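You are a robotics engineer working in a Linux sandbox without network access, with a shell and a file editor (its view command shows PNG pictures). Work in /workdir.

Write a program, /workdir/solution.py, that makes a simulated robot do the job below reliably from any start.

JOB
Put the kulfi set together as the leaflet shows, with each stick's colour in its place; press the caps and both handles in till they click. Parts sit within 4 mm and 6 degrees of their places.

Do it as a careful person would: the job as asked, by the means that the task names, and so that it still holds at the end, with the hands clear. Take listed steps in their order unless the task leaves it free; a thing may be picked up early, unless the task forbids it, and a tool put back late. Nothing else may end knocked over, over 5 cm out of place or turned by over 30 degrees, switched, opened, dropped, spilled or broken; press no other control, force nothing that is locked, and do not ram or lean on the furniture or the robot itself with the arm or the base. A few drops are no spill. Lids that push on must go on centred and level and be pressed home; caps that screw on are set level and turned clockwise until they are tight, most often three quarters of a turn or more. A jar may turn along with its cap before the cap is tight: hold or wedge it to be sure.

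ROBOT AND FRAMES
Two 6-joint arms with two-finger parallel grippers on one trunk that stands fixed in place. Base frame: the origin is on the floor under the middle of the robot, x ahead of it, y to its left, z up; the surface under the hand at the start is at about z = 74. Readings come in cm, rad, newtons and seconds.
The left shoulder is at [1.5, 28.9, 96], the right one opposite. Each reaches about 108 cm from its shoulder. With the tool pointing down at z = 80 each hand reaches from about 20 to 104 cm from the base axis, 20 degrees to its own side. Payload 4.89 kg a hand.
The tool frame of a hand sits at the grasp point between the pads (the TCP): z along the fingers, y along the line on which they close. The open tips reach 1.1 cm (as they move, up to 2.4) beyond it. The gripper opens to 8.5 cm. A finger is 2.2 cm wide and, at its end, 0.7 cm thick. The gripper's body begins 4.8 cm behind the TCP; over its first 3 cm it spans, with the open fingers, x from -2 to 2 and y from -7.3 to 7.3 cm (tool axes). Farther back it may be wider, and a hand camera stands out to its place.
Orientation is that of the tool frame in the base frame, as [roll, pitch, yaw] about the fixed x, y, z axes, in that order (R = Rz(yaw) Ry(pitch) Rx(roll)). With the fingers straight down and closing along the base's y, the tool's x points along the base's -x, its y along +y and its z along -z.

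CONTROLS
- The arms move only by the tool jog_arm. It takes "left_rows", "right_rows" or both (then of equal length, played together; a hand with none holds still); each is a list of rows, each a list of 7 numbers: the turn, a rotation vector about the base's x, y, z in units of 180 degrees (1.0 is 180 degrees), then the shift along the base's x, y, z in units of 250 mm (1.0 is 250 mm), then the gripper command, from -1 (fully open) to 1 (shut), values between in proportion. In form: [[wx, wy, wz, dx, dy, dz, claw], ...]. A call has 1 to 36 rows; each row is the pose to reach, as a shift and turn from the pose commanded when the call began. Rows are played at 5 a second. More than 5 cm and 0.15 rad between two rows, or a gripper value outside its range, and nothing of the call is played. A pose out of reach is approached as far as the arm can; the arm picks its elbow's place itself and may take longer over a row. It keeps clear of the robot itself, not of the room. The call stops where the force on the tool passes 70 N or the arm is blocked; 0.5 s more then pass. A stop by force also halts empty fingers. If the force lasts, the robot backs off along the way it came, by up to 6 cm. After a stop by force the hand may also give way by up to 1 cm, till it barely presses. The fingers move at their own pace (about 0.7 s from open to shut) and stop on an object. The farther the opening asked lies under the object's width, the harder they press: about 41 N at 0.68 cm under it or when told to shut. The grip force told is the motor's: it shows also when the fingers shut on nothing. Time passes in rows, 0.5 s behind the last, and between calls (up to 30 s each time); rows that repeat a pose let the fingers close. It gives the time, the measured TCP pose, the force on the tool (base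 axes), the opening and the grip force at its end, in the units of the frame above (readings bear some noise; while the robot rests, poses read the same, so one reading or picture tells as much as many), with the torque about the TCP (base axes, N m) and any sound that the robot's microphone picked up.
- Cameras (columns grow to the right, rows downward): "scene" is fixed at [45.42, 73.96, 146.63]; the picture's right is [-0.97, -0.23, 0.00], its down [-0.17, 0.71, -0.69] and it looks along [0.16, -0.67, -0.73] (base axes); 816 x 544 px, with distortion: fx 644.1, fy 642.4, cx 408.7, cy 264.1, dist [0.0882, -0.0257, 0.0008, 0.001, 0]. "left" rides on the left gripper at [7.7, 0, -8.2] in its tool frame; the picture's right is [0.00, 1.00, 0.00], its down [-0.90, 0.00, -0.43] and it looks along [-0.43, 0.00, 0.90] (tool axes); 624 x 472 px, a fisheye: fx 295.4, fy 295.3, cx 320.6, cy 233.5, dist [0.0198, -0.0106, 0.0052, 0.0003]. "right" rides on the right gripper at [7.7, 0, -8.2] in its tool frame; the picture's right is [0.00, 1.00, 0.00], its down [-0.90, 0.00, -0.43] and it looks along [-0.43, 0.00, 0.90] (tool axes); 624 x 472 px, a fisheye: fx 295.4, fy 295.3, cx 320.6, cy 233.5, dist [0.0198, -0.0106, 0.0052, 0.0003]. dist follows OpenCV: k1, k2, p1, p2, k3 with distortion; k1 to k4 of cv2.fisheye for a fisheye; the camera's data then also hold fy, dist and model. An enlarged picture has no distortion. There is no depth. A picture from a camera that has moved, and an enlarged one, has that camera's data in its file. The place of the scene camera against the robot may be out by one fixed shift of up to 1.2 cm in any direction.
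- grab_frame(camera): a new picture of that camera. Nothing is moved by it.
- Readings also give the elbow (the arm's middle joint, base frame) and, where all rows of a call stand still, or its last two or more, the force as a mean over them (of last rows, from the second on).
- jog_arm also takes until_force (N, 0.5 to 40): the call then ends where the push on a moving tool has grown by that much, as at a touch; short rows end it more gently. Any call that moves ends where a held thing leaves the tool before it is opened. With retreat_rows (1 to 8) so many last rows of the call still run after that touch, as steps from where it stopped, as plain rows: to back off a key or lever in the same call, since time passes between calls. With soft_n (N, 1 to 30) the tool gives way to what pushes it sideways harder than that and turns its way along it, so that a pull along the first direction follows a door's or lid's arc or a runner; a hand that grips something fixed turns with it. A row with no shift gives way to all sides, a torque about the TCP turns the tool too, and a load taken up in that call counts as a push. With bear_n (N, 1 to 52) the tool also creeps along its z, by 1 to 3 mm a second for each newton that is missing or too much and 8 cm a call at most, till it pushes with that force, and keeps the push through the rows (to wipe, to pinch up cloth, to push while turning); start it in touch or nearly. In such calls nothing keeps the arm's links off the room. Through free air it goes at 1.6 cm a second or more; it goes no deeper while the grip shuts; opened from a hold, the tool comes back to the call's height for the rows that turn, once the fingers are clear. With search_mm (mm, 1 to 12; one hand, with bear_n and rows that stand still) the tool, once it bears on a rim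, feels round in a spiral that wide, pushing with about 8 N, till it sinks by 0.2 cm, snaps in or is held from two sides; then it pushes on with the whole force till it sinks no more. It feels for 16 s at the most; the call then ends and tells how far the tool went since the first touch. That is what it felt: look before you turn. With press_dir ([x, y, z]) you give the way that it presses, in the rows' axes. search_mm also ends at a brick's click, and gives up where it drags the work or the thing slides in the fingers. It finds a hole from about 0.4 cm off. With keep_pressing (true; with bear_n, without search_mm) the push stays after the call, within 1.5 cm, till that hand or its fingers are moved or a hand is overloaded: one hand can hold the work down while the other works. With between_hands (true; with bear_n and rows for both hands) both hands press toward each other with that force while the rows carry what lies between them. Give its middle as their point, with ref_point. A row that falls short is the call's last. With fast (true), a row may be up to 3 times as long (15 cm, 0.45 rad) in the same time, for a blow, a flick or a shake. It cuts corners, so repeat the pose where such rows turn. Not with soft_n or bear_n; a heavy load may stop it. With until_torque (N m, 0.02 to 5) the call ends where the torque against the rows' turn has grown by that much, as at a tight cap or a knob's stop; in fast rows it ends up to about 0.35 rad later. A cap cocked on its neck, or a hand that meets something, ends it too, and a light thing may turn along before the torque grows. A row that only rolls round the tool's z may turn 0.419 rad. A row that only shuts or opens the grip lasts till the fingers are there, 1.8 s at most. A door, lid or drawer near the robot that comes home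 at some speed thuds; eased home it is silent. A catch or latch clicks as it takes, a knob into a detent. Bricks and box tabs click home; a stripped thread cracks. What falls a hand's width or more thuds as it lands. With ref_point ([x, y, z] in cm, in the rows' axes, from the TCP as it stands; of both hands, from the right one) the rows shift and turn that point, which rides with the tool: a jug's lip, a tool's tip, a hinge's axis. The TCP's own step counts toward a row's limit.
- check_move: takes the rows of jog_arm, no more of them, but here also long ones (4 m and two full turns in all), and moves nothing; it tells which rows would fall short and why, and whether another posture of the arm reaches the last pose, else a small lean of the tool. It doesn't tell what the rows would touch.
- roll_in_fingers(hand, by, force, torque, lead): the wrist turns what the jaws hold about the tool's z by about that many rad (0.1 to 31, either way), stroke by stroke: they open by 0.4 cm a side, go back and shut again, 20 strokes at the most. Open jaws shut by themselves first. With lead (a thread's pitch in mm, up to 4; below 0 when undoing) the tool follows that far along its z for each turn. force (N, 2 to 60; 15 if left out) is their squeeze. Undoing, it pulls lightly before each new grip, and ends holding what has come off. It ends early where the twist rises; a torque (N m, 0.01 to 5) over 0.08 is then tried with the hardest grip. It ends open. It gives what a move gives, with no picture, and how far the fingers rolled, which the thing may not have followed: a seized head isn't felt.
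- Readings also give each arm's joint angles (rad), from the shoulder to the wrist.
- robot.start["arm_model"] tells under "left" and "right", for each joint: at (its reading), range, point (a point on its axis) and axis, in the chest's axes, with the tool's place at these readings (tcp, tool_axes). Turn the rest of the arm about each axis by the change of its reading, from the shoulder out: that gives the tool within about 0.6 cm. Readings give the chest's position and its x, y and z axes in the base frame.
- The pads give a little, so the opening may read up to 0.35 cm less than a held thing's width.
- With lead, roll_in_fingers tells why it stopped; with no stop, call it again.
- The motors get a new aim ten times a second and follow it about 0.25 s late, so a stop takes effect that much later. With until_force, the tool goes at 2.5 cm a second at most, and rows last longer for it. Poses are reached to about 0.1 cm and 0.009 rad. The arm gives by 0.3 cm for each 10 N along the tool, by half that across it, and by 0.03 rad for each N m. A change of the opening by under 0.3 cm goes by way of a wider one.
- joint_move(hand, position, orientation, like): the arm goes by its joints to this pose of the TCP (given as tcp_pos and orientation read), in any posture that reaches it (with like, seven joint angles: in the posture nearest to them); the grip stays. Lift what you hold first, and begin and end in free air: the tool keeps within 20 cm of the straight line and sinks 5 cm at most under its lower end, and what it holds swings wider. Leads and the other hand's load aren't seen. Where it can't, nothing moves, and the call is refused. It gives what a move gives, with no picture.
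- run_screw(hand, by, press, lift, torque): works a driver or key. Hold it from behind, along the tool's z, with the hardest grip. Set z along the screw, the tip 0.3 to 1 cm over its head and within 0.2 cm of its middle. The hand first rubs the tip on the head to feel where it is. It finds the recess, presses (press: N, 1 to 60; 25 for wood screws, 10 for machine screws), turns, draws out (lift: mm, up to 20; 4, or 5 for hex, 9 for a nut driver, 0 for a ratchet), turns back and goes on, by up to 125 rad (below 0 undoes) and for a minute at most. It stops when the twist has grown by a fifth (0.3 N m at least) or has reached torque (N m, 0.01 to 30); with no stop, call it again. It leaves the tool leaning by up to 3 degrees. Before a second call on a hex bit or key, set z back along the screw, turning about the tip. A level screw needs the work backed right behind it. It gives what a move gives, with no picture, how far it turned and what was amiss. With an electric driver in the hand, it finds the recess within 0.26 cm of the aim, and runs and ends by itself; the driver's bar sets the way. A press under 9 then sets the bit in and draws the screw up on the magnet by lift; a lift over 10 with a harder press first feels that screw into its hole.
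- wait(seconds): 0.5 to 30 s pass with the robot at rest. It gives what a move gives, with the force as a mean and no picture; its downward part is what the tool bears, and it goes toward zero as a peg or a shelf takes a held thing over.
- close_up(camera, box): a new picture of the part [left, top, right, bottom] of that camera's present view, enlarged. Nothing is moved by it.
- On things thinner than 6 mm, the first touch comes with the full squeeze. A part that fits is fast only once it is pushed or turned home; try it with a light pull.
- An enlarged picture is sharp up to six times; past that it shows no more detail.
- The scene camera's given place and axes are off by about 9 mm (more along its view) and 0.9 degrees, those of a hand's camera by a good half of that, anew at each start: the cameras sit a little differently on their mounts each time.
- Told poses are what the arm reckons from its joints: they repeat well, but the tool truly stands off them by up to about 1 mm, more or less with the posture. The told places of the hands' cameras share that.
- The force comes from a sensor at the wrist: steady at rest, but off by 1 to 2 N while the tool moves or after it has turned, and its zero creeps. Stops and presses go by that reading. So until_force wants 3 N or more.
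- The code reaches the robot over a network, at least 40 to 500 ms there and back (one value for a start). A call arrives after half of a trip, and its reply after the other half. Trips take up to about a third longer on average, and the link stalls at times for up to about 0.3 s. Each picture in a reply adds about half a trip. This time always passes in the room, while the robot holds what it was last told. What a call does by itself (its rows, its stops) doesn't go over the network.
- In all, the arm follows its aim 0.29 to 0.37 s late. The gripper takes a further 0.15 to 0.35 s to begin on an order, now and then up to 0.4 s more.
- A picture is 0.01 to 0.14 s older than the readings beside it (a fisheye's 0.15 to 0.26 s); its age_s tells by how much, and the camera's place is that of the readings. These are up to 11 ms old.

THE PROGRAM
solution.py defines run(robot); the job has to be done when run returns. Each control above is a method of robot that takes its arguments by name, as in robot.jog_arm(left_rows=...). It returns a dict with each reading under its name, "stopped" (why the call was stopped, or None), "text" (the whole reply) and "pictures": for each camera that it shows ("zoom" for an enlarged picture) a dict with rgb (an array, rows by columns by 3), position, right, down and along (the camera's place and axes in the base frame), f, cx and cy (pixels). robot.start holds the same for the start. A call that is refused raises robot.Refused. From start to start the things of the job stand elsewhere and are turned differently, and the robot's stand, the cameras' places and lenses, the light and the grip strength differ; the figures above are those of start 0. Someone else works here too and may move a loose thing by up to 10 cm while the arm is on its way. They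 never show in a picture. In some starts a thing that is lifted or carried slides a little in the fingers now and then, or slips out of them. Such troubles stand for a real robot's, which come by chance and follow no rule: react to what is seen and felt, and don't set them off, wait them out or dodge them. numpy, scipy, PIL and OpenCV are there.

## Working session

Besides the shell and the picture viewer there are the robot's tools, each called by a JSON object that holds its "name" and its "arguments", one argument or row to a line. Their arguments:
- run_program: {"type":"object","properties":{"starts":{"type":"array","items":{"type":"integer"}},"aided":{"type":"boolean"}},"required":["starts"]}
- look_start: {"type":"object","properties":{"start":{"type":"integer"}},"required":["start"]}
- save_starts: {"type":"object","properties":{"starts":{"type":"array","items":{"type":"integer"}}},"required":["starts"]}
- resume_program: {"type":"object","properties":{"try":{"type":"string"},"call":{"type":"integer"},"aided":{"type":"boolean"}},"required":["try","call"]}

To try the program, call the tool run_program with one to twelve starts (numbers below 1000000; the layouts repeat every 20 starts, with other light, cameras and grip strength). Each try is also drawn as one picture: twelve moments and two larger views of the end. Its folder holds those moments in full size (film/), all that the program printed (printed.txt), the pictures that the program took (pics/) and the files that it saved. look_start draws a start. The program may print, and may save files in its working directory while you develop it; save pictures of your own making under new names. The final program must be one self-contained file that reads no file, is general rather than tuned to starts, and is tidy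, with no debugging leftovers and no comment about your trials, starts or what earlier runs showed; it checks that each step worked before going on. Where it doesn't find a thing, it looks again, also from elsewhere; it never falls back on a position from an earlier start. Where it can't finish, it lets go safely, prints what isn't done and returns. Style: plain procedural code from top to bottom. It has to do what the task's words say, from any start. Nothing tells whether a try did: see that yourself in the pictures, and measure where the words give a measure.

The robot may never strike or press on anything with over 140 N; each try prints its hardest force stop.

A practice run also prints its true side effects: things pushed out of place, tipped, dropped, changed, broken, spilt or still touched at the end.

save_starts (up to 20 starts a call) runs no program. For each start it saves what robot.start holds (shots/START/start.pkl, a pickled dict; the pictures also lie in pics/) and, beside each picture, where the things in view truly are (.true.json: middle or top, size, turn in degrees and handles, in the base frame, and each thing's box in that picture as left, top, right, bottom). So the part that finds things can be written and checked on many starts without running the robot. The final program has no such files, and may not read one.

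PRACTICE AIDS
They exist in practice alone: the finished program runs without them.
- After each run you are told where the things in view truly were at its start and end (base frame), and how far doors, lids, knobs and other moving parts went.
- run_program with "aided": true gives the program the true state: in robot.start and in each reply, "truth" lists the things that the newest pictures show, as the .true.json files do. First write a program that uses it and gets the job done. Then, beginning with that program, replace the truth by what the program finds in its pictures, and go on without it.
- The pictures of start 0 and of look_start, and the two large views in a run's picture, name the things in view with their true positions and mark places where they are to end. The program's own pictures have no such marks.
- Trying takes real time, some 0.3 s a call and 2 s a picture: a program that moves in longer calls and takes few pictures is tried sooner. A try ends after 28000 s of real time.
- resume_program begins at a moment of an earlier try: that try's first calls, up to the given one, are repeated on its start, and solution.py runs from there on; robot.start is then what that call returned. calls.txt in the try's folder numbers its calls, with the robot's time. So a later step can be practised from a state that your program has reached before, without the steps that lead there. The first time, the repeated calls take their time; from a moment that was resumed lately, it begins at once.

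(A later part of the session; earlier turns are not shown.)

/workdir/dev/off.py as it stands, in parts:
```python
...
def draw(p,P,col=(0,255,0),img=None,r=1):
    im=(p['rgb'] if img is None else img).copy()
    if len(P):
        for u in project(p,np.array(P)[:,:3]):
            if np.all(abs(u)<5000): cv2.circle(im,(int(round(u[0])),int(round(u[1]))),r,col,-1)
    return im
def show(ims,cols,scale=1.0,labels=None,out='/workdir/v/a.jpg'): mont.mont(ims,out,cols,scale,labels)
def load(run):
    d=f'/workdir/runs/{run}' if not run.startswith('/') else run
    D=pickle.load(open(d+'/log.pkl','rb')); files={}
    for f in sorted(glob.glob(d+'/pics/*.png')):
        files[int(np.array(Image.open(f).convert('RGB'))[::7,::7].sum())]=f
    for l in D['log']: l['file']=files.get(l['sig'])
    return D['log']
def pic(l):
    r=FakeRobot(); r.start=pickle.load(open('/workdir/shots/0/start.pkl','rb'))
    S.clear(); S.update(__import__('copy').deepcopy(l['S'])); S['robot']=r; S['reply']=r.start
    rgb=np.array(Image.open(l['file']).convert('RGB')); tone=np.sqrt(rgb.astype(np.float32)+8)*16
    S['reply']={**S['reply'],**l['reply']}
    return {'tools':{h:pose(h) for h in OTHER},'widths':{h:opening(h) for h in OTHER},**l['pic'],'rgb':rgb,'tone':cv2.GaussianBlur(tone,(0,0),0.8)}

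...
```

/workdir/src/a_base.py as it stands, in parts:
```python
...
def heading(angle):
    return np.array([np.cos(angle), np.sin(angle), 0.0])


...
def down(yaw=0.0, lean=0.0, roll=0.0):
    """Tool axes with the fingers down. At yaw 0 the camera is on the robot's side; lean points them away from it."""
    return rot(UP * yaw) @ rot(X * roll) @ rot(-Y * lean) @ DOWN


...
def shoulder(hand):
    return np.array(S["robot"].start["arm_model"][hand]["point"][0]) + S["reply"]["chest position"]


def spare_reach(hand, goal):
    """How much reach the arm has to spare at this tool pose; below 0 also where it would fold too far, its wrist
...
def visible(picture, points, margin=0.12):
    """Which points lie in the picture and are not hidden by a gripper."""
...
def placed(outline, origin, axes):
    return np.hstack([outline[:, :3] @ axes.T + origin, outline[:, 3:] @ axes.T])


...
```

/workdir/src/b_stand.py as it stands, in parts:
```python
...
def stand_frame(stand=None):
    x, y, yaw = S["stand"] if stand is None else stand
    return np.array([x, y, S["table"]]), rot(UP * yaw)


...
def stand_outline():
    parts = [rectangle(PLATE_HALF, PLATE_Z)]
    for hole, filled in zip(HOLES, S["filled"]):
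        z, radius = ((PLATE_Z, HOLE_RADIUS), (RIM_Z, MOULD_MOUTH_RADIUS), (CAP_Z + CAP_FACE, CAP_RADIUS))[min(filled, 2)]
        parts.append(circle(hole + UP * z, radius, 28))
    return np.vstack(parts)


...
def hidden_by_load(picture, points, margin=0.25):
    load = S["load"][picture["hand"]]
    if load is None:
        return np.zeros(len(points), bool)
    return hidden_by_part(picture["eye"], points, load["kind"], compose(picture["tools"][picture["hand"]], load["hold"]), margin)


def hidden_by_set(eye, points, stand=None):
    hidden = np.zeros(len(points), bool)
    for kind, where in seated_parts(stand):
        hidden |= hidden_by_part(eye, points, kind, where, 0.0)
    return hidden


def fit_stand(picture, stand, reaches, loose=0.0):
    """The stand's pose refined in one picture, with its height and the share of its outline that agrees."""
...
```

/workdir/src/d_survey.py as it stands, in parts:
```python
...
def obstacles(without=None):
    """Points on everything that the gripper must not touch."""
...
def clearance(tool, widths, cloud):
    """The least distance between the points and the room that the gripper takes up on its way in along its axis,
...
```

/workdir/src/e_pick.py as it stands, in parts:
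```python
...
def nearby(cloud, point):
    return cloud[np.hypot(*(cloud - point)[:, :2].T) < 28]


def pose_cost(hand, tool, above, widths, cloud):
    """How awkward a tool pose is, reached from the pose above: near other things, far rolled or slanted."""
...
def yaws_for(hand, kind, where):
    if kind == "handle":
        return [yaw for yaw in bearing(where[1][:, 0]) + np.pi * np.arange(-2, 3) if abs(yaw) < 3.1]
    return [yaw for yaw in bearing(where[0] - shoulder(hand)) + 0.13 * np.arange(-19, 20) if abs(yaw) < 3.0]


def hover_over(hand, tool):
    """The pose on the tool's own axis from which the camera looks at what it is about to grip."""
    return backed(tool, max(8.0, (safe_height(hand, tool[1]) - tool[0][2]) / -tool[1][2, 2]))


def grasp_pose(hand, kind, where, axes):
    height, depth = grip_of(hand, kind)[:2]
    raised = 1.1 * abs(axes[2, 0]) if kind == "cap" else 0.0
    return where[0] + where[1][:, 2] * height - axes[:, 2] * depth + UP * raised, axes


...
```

View /workdir/v/a.jpg

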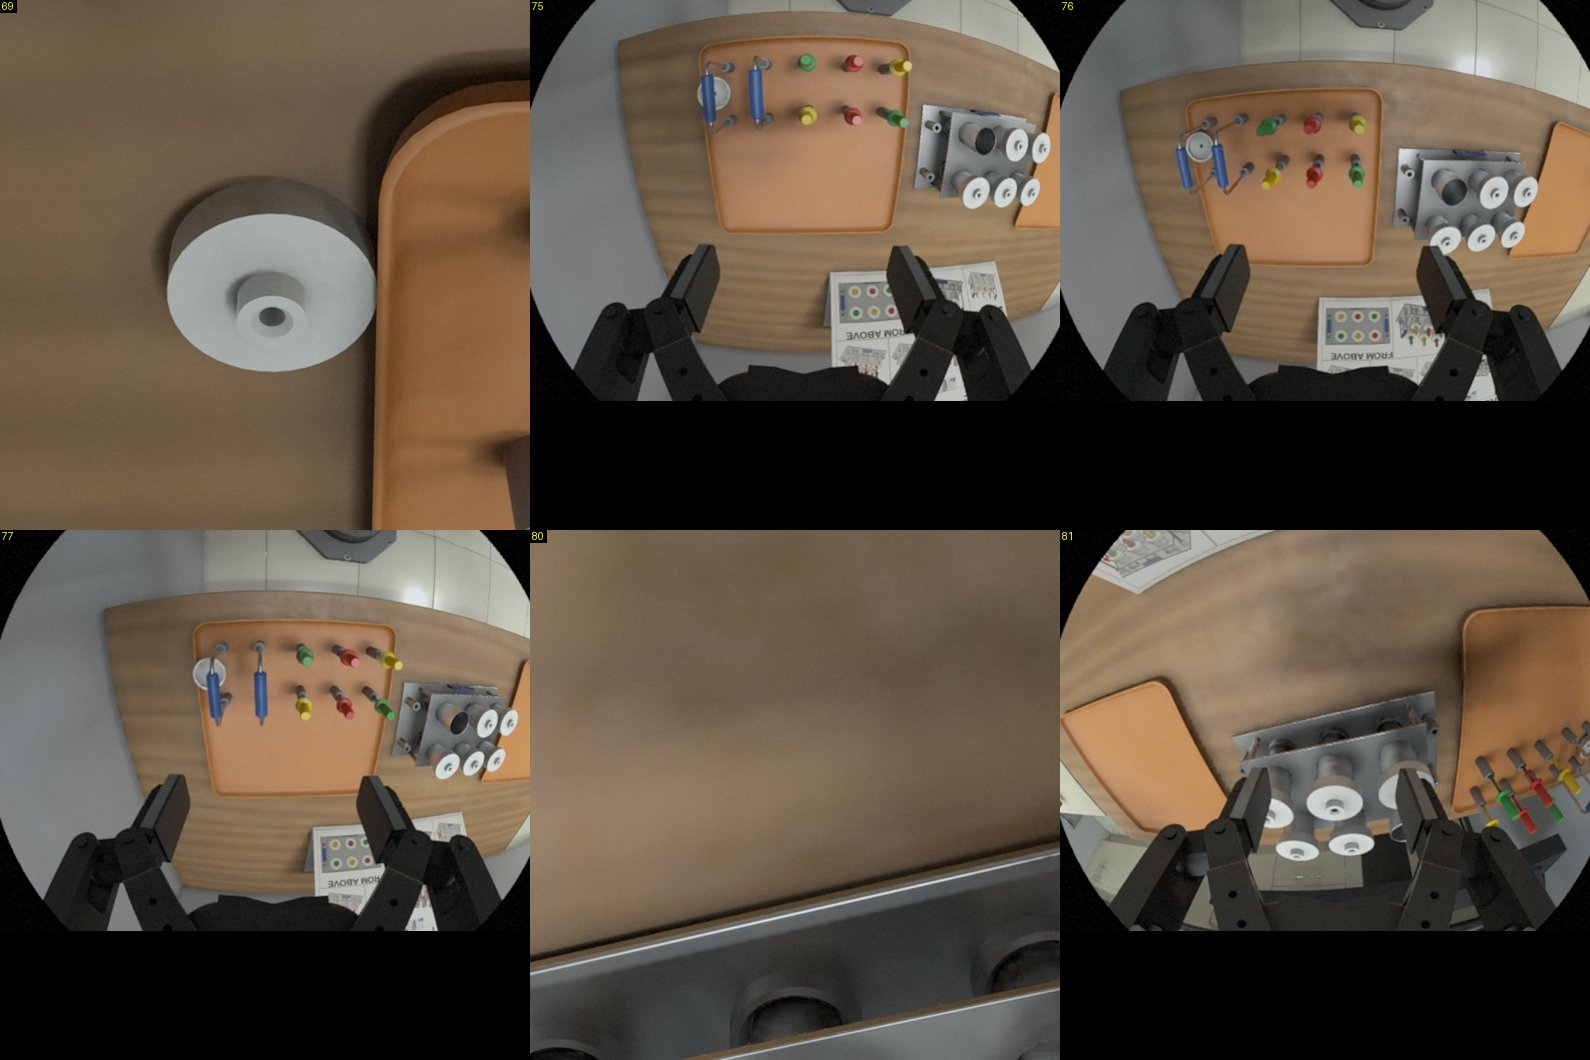

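```bash
cd /workdir && cat > /tmp/v1.py <<'EOF'
exec(open('/workdir/dev/off.py').read())
L=load('013_start15'); p=pic(L[68])
D=pickle.load(open('/workdir/runs/013_start15/log.pkl','rb')); S['robot'].start['arm_model']=D['arm']
for t in S['things']: print(t['kind'],t['where'][0])
thing=[t for t in S['things'] if t['kind']=='cap'][0]; where=thing['where']
cloud=nearby(obstacles(without=thing),where[0]); print(S['edge'],shoulder('right'))
for lean in (0,0.45):
  for yaw in yaws_for('right','cap',where)[::2]:
    tool=grasp_pose('right','cap',where,down(yaw,lean))
    print(lean,'%.2f'%yaw,'room %.2f'%clearance(tool,(6.5,4.8),cloud),'reach %.1f %.1f'%(spare_reach('right',tool),spare_reach('right',hover_over('right',tool))),'cost %.2f'%pose_cost('right',tool,hover_over('right',tool),(6.5,4.8),cloud))
EOF
python /tmp/v1.py
```

```text
stick [ 53.194 -26.743  74.401]
stick [ 53.028 -15.617  74.401]
stick [ 59.579 -21.37   74.4  ]
cap [ 53.797 -45.076  74.   ]
stick [ 53.237 -21.142  74.4  ]
handle [ 56.72  -38.512  74.4  ]
handle [ 56.668 -33.051  74.4  ]
stick [ 59.671 -15.751  74.4  ]
stick [ 59.649 -26.988  74.4  ]
-59.67203391777805 [  6.   -41.99  95.99]
0 -2.53 room -1.02 reach -1.6 -1.6 cost inf
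0 -2.27 room -1.32 reach -1.6 -1.6 cost inf
0 -2.01 room -1.35 reach -1.6 -1.6 cost inf
0 -1.75 room -1.23 reach -1.6 -1.6 cost inf
0 -1.49 room -1.12 reach -1.6 -1.6 cost inf
0 -1.23 room -0.61 reach -1.6 -1.6 cost inf
0 -0.97 room -0.59 reach -1.6 -1.6 cost inf
0 -0.71 room -1.00 reach -1.6 -1.6 cost inf
0 -0.45 room -0.82 reach -1.6 -1.6 cost inf
0 -0.19 room -1.23 reach -1.6 -1.6 cost inf
0 0.07 room -1.07 reach -1.6 -1.6 cost inf
0 0.33 room -0.65 reach -1.6 -1.6 cost inf
0 0.59 room -1.01 reach -1.6 -1.6 cost inf
0 0.85 room -0.87 reach -1.6 -1.6 cost inf
0 1.11 room -0.34 reach -1.6 -1.6 cost inf
0 1.37 room 0.36 reach -1.6 -1.6 cost inf
0 1.63 room 0.29 reach -1.6 -1.6 cost inf
0 1.89 room -0.04 reach -1.6 -1.6 cost inf
0 2.15 room -0.53 reach -1.6 -1.6 cost inf
0 2.41 room -0.92 reach -1.6 -1.6 cost inf
0.45 -2.53 room -1.70 reach 2.5 5.6 cost 58.78
0.45 -2.27 room -1.89 reach 4.4 8.6 cost 64.10
0.45 -2.01 room -1.75 reach 5.7 10.8 cost 59.86
0.45 -1.75 room -1.52 reach 6.5 12.0 cost 53.52
0.45 -1.49 room -1.55 reach 6.7 12.1 cost 54.10
0.45 -1.23 room -1.85 reach 6.3 11.3 cost 62.41
0.45 -0.97 room -1.65 reach 5.4 9.7 cost 56.93
0.45 -0.71 room -1.39 reach 4.1 7.6 cost 49.44
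0.45 -0.45 room -1.38 reach 2.6 5.3 cost 49.19
0.45 -0.19 room -0.77 reach 0.9 3.0 cost 32.01
0.45 0.07 room -0.47 reach -0.8 0.8 cost inf
0.45 0.33 room -0.65 reach -2.6 -1.9 cost inf
0.45 0.59 room -1.35 reach -4.4 -5.1 cost inf
0.45 0.85 room -3.15 reach -6.2 -8.5 cost inf
0.45 1.11 room -3.84 reach -7.9 -11.6 cost inf
0.45 1.37 room -3.83 reach -9.2 -14.0 cost inf
0.45 1.63 room -3.60 reach -10.0 -15.4 cost inf
0.45 1.89 room -3.49 reach -10.1 -15.6 cost inf
0.45 2.15 room -3.73 reach -9.6 -14.7 cost inf
0.45 2.41 room -2.64 reach -8.5 -1.0 cost inf
```

```bash
cd /workdir && cat > dev/stat.py <<'EOF'
import re,sys,glob,numpy as np
for d in sorted(glob.glob('/workdir/runs/%s_start*'%sys.argv[1]),key=lambda s:int(s.split('start')[-1])):
    print('==',d[-12:]); last={}
    for l in open(d+'/trace.txt'):
        t=l.split(']')[0]+']'
        v=[np.array(eval(m)) for m in re.findall(r'\[-?[\d.]+, -?[\d.]+, -?[\d.]+\]',l)]
        if ' look_again ' in l:
            k=re.search(r'\{(\w+)',l).group(1)
            if '-> None' in l: print(t,'GONE',k,v[0])
            elif np.linalg.norm((v[2]-v[0])[:2])>1.0: print(t,'MOVED',k,v[0],v[2])
        elif ' take ' in l:
            h=l.split('(')[1].split()[0]
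            if '-> True' in l: last[h]=v[-2:]
            else: print(t,'take failed',l[15:90])
        elif ' measure_hold ' in l and len(v)>=2:
            h=l.split('(')[1].split()[0]; k=re.search(r'\{(\w+)',l).group(1); sh=float(re.search(r'-> ([\d.]+)',l).group(1))
            piv={'mould':2.2 if h=='left' else 8.2,'cap':0.6,'stick':9.1,'handle':11.5}[k]
            if h in last:
                a=last[h][0]+last[h][1]*piv; b=v[-2]+v[-1]*piv; da=np.linalg.norm(v[-1]-last[h][1])
                if np.linalg.norm((b-a)[[0,2]])>0.45 or da>0.09 or sh<0.5: print(t,'slide',h,k,(b-a).round(2),'turn %.2f'%da,'share',sh)
            last[h]=v[-2:]
        elif 'track_stand' in l and '-> False' in l: print(l[:100].strip())
        elif ('shows_seated' in l and '-> False' in l) or 'recover' in l or 'set_down' in l or 'REACH' in l or 'press_home' in l or ('hand_over' in l and 'False' in l) or re.search('thud|pop|leant|out of reach',l): print(l[:150].strip())
        elif ' insert ' in l:
            h=float(l.split('-> ')[1].split()[0].strip('('))
            if abs(h)>0.45: print(l[:100].strip())
EOF
python dev/stat.py 013 | grep -v "stick [0-9]) -> None"
```

```text
== s/013_start3
== s/013_start5
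== s/013_start6
[728 #405] JOG right [82.39, 6.65, 87.24] F [-0.1, 0.2, -0.3] o 2.24 ['heard: pop']
[752 #416] JOG right [81.65, 6.12, 90.42] F [-0.5, -0.4, 0.3] o 0.0 ['heard: pop']
[753 #417] press_home (right handle 0) -> None
[783 #431] slide right handle [-1.57  0.06  0.93] turn 0.00 share 0.42
[785 #433] slide right handle [0. 0. 0.] turn 0.00 share 0.36
[795 #437] insert (right [60.88, 8.68, 74.65] 1.50 True) -> -0.77
[809 #443] slide right handle [ 1.58 -0.05 -0.93] turn 0.01 share 0.86
[820 #446] slide right handle [0. 0. 0.] turn 0.00 share 0.33
[823 #448] slide right handle [ 0.06 -0.15 -2.84] turn 0.00 share 0.56
[829 #451] insert (right [60.89, 8.73, 74.65] 1.50 True) -> 2.94
[840 #458] track_stand (right <pic 122>) -> False [71.66, 7.62, 3.06]
[864 #469] JOG right [81.37, 6.21, 90.28] F [0.4, -0.1, 0.5] o 0.0 ['heard: pop']
[866 #470] press_home (right handle 0) -> None
[878 #477] JOG right [60.82, 8.64, 89.38] F [0.8, 0.0, 1.0] o 0.0 ['heard: pop']
[892 #483] press_home (right handle 1) -> None
== s/013_start8
== s/013_start9
[374 #179] slide right mould [ 0.14  0.16 -0.48] turn 0.08 share 0.76
[568 #273] insert (right [68.13, 3.07, 83.14] 0.63 False) -> 0.66
[834 #407] slide right handle [-0.36 -0.03  0.49] turn 0.00 share 0.78
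[852 #415] MOVED handle [ 61.49 -37.39  74.34] [ 61.11 -36.26  74.34]
[888 #431] slide right handle [-0.33  0.03  0.51] turn 0.00 share 0.88
== /013_start10
[367 #205] track_stand (right <pic 55>) -> False [71.56, 2.61, -1.55]
[372 #209] track_stand (right <pic 57>) -> False [71.54, 2.63, -1.56]
[459 #257] track_stand (right <pic 71>) -> False [71.53, 2.61, -1.56]
[464 #261] track_stand (right <pic 73>) -> False [71.54, 2.66, -1.56]
[468 #265] track_stand (right <pic 75>) -> False [71.54, 2.62, -1.56]
[473 #269] track_stand (right <pic 77>) -> False [71.61, 2.62, -1.56]
[478 #273] track_stand (right <pic 79>) -> False [71.55, 2.6, -1.56]
[483 #277] track_stand (right <pic 81>) -> False [71.53, 2.62, -1.56]
[488 #281] track_stand (right <pic 83>) -> False [71.54, 2.53, -1.56]
[492 #285] track_stand (right <pic 85>) -> False [71.59, 2.65, -1.56]
[497 #289] track_stand (right <pic 87>) -> False [71.52, 2.64, -1.56]
[502 #293] track_stand (right <pic 89>) -> False [71.58, 2.61, -1.56]
[814 #479] track_stand (right <pic 142>) -> False [71.48, 2.65, -1.56]
[832 #488] track_stand (right <pic 146>) -> False [71.53, 2.65, -1.56]
[857 #497] track_stand (right <pic 150>) -> False [71.5, 2.68, -1.56]
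[883 #506] track_stand (right <pic 154>) -> False [71.44, 2.62, -1.56]
[908 #515] track_stand (right <pic 158>) -> False [71.47, 2.68, -1.56]
== /013_start11
[16 #9] REACH right -3.7 [[46.5, -47.0, 100.4]] ['stand_views', 'calibrate', 'look_round']
[406 #221] take failed  (right cap ([73.72, -4.06, 73.95] z[0.0, 0.0, 1.0]) 4.80) -> False None

[412 #226] MOVED cap [73.72 -4.06 73.95] [ 79.09 -12.28  73.95]
[514 #281] slide right cap [-0.4  -0.04  0.48] turn 0.03 share 0.7
[810 #443] shows_seated (<pic 120> handle 1) -> False
[811 #446] shows_seated (<pic 122> handle 1) -> False
[814 #449] shows_seated (<pic 124> handle 1) -> False
== /013_start12
== /013_start13
[468 #240] track_stand (right <pic 62>) -> False [54.55, -2.72, 0.49]
[506 #259] insert (right [47.28, -2.3, 83.08] 0.77 False) -> 0.83
== /013_start14
[756 #399] slide right handle [-0.01  0.04  0.71] turn 0.00 share 0.62
[779 #409] shows_seated (<pic 110> handle 0) -> False
[782 #412] shows_seated (<pic 112> handle 0) -> False
[786 #415] shows_seated (<pic 114> handle 0) -> False
== /013_start15
[392 #210] slide right cap [-0.02 -0.17 -0.59] turn 0.03 share 0.75
[505 #269] shows_seated (<pic 70> cap 5) -> False
[509 #272] shows_seated (<pic 72> cap 5) -> False
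[512 #275] shows_seated (<pic 74> cap 5) -> False
[535 #289] GONE cap [74.12  2.09 74.  ]
[539 #292] GONE cap [ 57.15 -41.27  74.4 ]
[559 #305] GONE cap [ 56.9 -41.   74.4]
== /013_start16
[452 #257] insert (right [72.14, 4.72, 83.2] 0.62 False) -> 0.77
```

```bash
cd /workdir && for r in 009 010; do python dev/stat.py $r 2>&1 | grep -E "==|slide|MOVED|GONE|take" | head -40 | cut -c1-120; done; cat > /tmp/v1.py <<'EOF'
exec(open('/workdir/dev/off.py').read())
L=load('013_start10'); ims=[]
for k in (55,71,142,150):
    p=pic(L[k]); st,_,share=fit_stand(p,S['stand'],(0.4,0.25,0.15,0.1)); print(k,st,share)
    o=placed(stand_outline(),*stand_frame(st)); m=visible(p,o[:,:3])&~hidden_by_set(p['eye'],o[:,:3],st)&~hidden_by_load(p,o[:,:3])
    ims.append(draw(p,o[m],img=np.clip((p['rgb']/255.)**0.7*255,0,255).astype(np.uint8)))
show(ims,2,0.9)
EOF
python /tmp/v1.py
```

```text
== s/009_start0
[304 #135] GONE mould [53.93 19.63 83.54]
[366 #162] GONE mould [63.25 19.83 83.54]
== s/009_start1
[410 #188] GONE mould [80.83 19.48 83.55]
== s/009_start4
[164 #87] GONE mould [46.91 38.05 83.58]
[219 #114] GONE mould [47.74 28.96 83.58]
[342 #178] GONE mould [47.63 28.99 83.58]
[454 #239] slide right cap [ 0.14  0.02 -0.02] turn 0.01 share 0.3
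[469 #248] slide right cap [0. 0. 0.] turn 0.00 share 0.28
[484 #257] slide right cap [0. 0. 0.] turn 0.00 share 0.25
[499 #266] slide right cap [-0.03  0.    0.01] turn 0.00 share 0.3
[514 #275] slide right cap [0. 0. 0.] turn 0.00 share 0.26
[528 #284] slide right cap [-0.23  0.01 -0.03] turn 0.01 share 0.34
== s/009_start7
[159 #77] slide right mould [0. 0. 0.] turn 0.00 share 0.23
[616 #297] slide right stick [-0.03 -0.01  0.  ] turn 0.01 share 0.44
[636 #309] slide right stick [-0.03 -0.   -0.01] turn 0.00 share 0.49
[685 #337] slide right stick [ 0.   -0.01  0.  ] turn 0.01 share 0.48
[688 #339] slide right stick [-0.06 -0.   -0.01] turn 0.00 share 0.47
== s/010_start0
[851 #393] slide right handle [-1.42  0.01  0.98] turn 0.13 share 0.68
[855 #395] slide right handle [-0.75 -0.04  0.81] turn 0.05 share 0.62
[873 #405] slide right handle [ 0.69 -0.05 -0.18] turn 0.06 share 0.73
[896 #417] slide right handle [ 0.96 -0.01 -2.06] turn 0.02 share 0.79
[914 #427] slide right handle [-0.9   0.03  1.18] turn 0.00 share 0.66
[918 #429] slide right handle [ 0.09 -0.01  0.58] turn 0.08 share 0.73
== s/010_start1
[657 #308] slide right stick [-1.03 -0.06  1.74] turn 0.05 share 0.58
[660 #310] slide right stick [-0.36 -0.03  0.4 ] turn 0.03 share 0.69
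[676 #319] slide right stick [ 1.12 -0.06 -1.9 ] turn 0.06 share 0.85
[890 #425] slide right handle [-1.31 -0.01  2.15] turn 0.06 share 0.7
[894 #427] slide right handle [ 0.65 -0.   -1.29] turn 0.11 share 0.65
[912 #437] slide right handle [ 0.71 -0.03 -1.17] turn 0.02 share 0.72
[967 #464] slide right handle [-1.32 -0.02  1.72] turn 0.13 share 0.55
[972 #466] slide right handle [ 0.81 -0.07 -2.19] turn 0.06 share 0.68
== s/010_start2
[593 #322] slide right stick [0.   0.05 0.01] turn 0.01 share 0.48
[596 #324] slide right stick [-1.27  0.04  1.98] turn 0.06 share 0.55
[609 #333] slide right stick [ 1.36  0.03 -2.04] turn 0.06 share 0.75
[702 #385] slide right stick [0.02 0.05 0.01] turn 0.02 share 0.48
[704 #387] slide right stick [-0.64  0.03  0.98] turn 0.03 share 0.52
[714 #394] slide right stick [ 0.47  0.03 -0.74] turn 0.02 share 0.58
[748 #412] slide right handle [-1.26 -0.    1.47] turn 0.12 share 0.71
[750 #414] slide right handle [ 1.    0.03 -1.19] turn 0.01 share 0.73
[769 #425] slide right handle [-0.26  0.04  0.58] turn 0.07 share 0.67
[775 #427] slide right handle [0. 0. 0.] turn 0.00 share 0.38
[792 #436] slide right handle [ 0.34  0.01 -0.51] turn 0.09 share 0.51
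[826 #458] slide right handle [-0.04  0.01 -0.  ] turn 0.06 share 0.47
[848 #472] slide right handle [ 0.04 -0.01  0.01] turn 0.05 share 0.41
== s/010_start4
[120 #67] take failed (left mould ([48.18, 20.11, 83.6] z[0.0, 0.0, -1.0]) 2.95) -> False None
[130 #75] take failed (left mould ([48.18, 20.11, 83.6] z[0.0, 0.0, -1.0]) 2.95) -> False None
[139 #83] take failed (left mould ([48.18, 20.11, 83.6] z[0.0, 0.0, -1.0]) 2.95) -> False None
[149 #91] take failed (left mould ([48.18, 20.11, 83.6] z[0.0, 0.0, -1.0]) 2.95) -> False None
[210 #121] GONE mould [46.86 38.01 83.6 ]
[212 #124] MOVED mould [47.71 28.93 83.6 ] [48.18 20.08 83.6 ]
[397 #215] GONE mould [47.61 28.96 83.6 ]
[856 #460] slide right handle [-0.93 -0.03  1.04] turn 0.14 share 0.6
[879 #474] slide right handle [-0.36  0.01  0.75] turn 0.06 share 0.75
55 [71.629  2.663 -1.557] 0.4010695219039917
71 [71.671  2.809 -1.557] 0.37370628118515015
142 [71.666  2.74  -1.554] 0.4193548262119293
150 [71.657  2.726 -1.552] 0.44023850560188293
```

View /workdir/v/a.jpg

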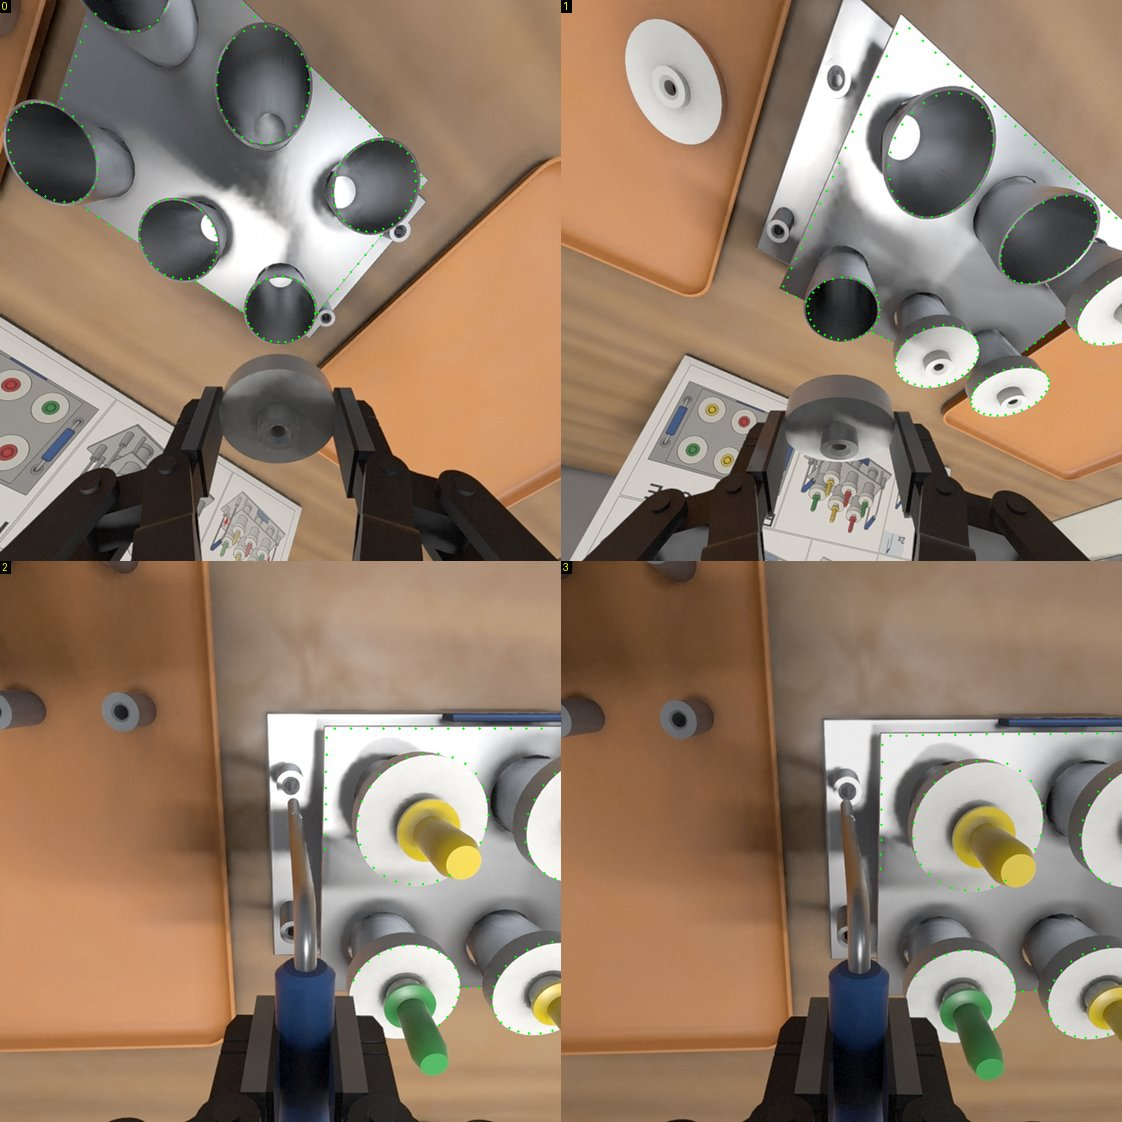

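```bash
cd /workdir && cat > /tmp/v1.py <<'EOF'
exec(open('/workdir/dev/off.py').read())
rng=np.random.default_rng(0); good=[];bad=[];rises=[]
for s in (10,13,6,3,14):
    L=load('013_start%d'%s); r=[]
    for k,l in enumerate(L):
        if l['who'][:2]==['close_view','put_in'] and k%2==0:
            p=pic(l); st,rise,share=fit_stand(p,S['stand'],(0.4,0.25,0.15,0.1),0.3); good.append(share); r.append(rise)
            d=heading(rng.uniform(0,6.3))[:2]*rng.uniform(1.2,8)
            st2,_,sh=fit_stand(p,S['stand']+[*d,0],(0.4,0.25,0.15,0.1),0.3)
            if gap(st2,st)>0.4: bad.append(sh)
    print(s,'rise %.2f +- %.2f'%(np.mean(r),np.std(r)),'table',S['table'],S['mount']['right'])
print(np.sort(good)[:12],np.median(good)); print(np.sort(bad)[-8:])
EOF
python /tmp/v1.py
```

```text
10 rise 0.16 +- 0.05 table 73.93793117865565 [ 0.03  -0.109 -0.482  0.009  0.004 -0.005]
13 rise 0.08 +- 0.03 table 73.87814387925035 [-0.137 -0.133  1.292  0.005  0.004 -0.001]
6 rise 0.06 +- 0.04 table 73.84577736051727 [ 0.582  0.036  0.715  0.008  0.014 -0.012]
3 rise 0.04 +- 0.06 table 73.92986512224465 [ 0.186  0.259 -0.618  0.008  0.002 -0.006]
14 rise 0.04 +- 0.06 table 73.78912265246777 [ 0.1    0.092 -0.399  0.004 -0.007  0.002]
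[0.6   0.63  0.667 0.669 0.671 0.684 0.688 0.69  0.695 0.697 0.699 0.699] 0.7357988059520721
[0.203 0.219 0.24  0.277 0.294 0.295 0.351 0.589]
```

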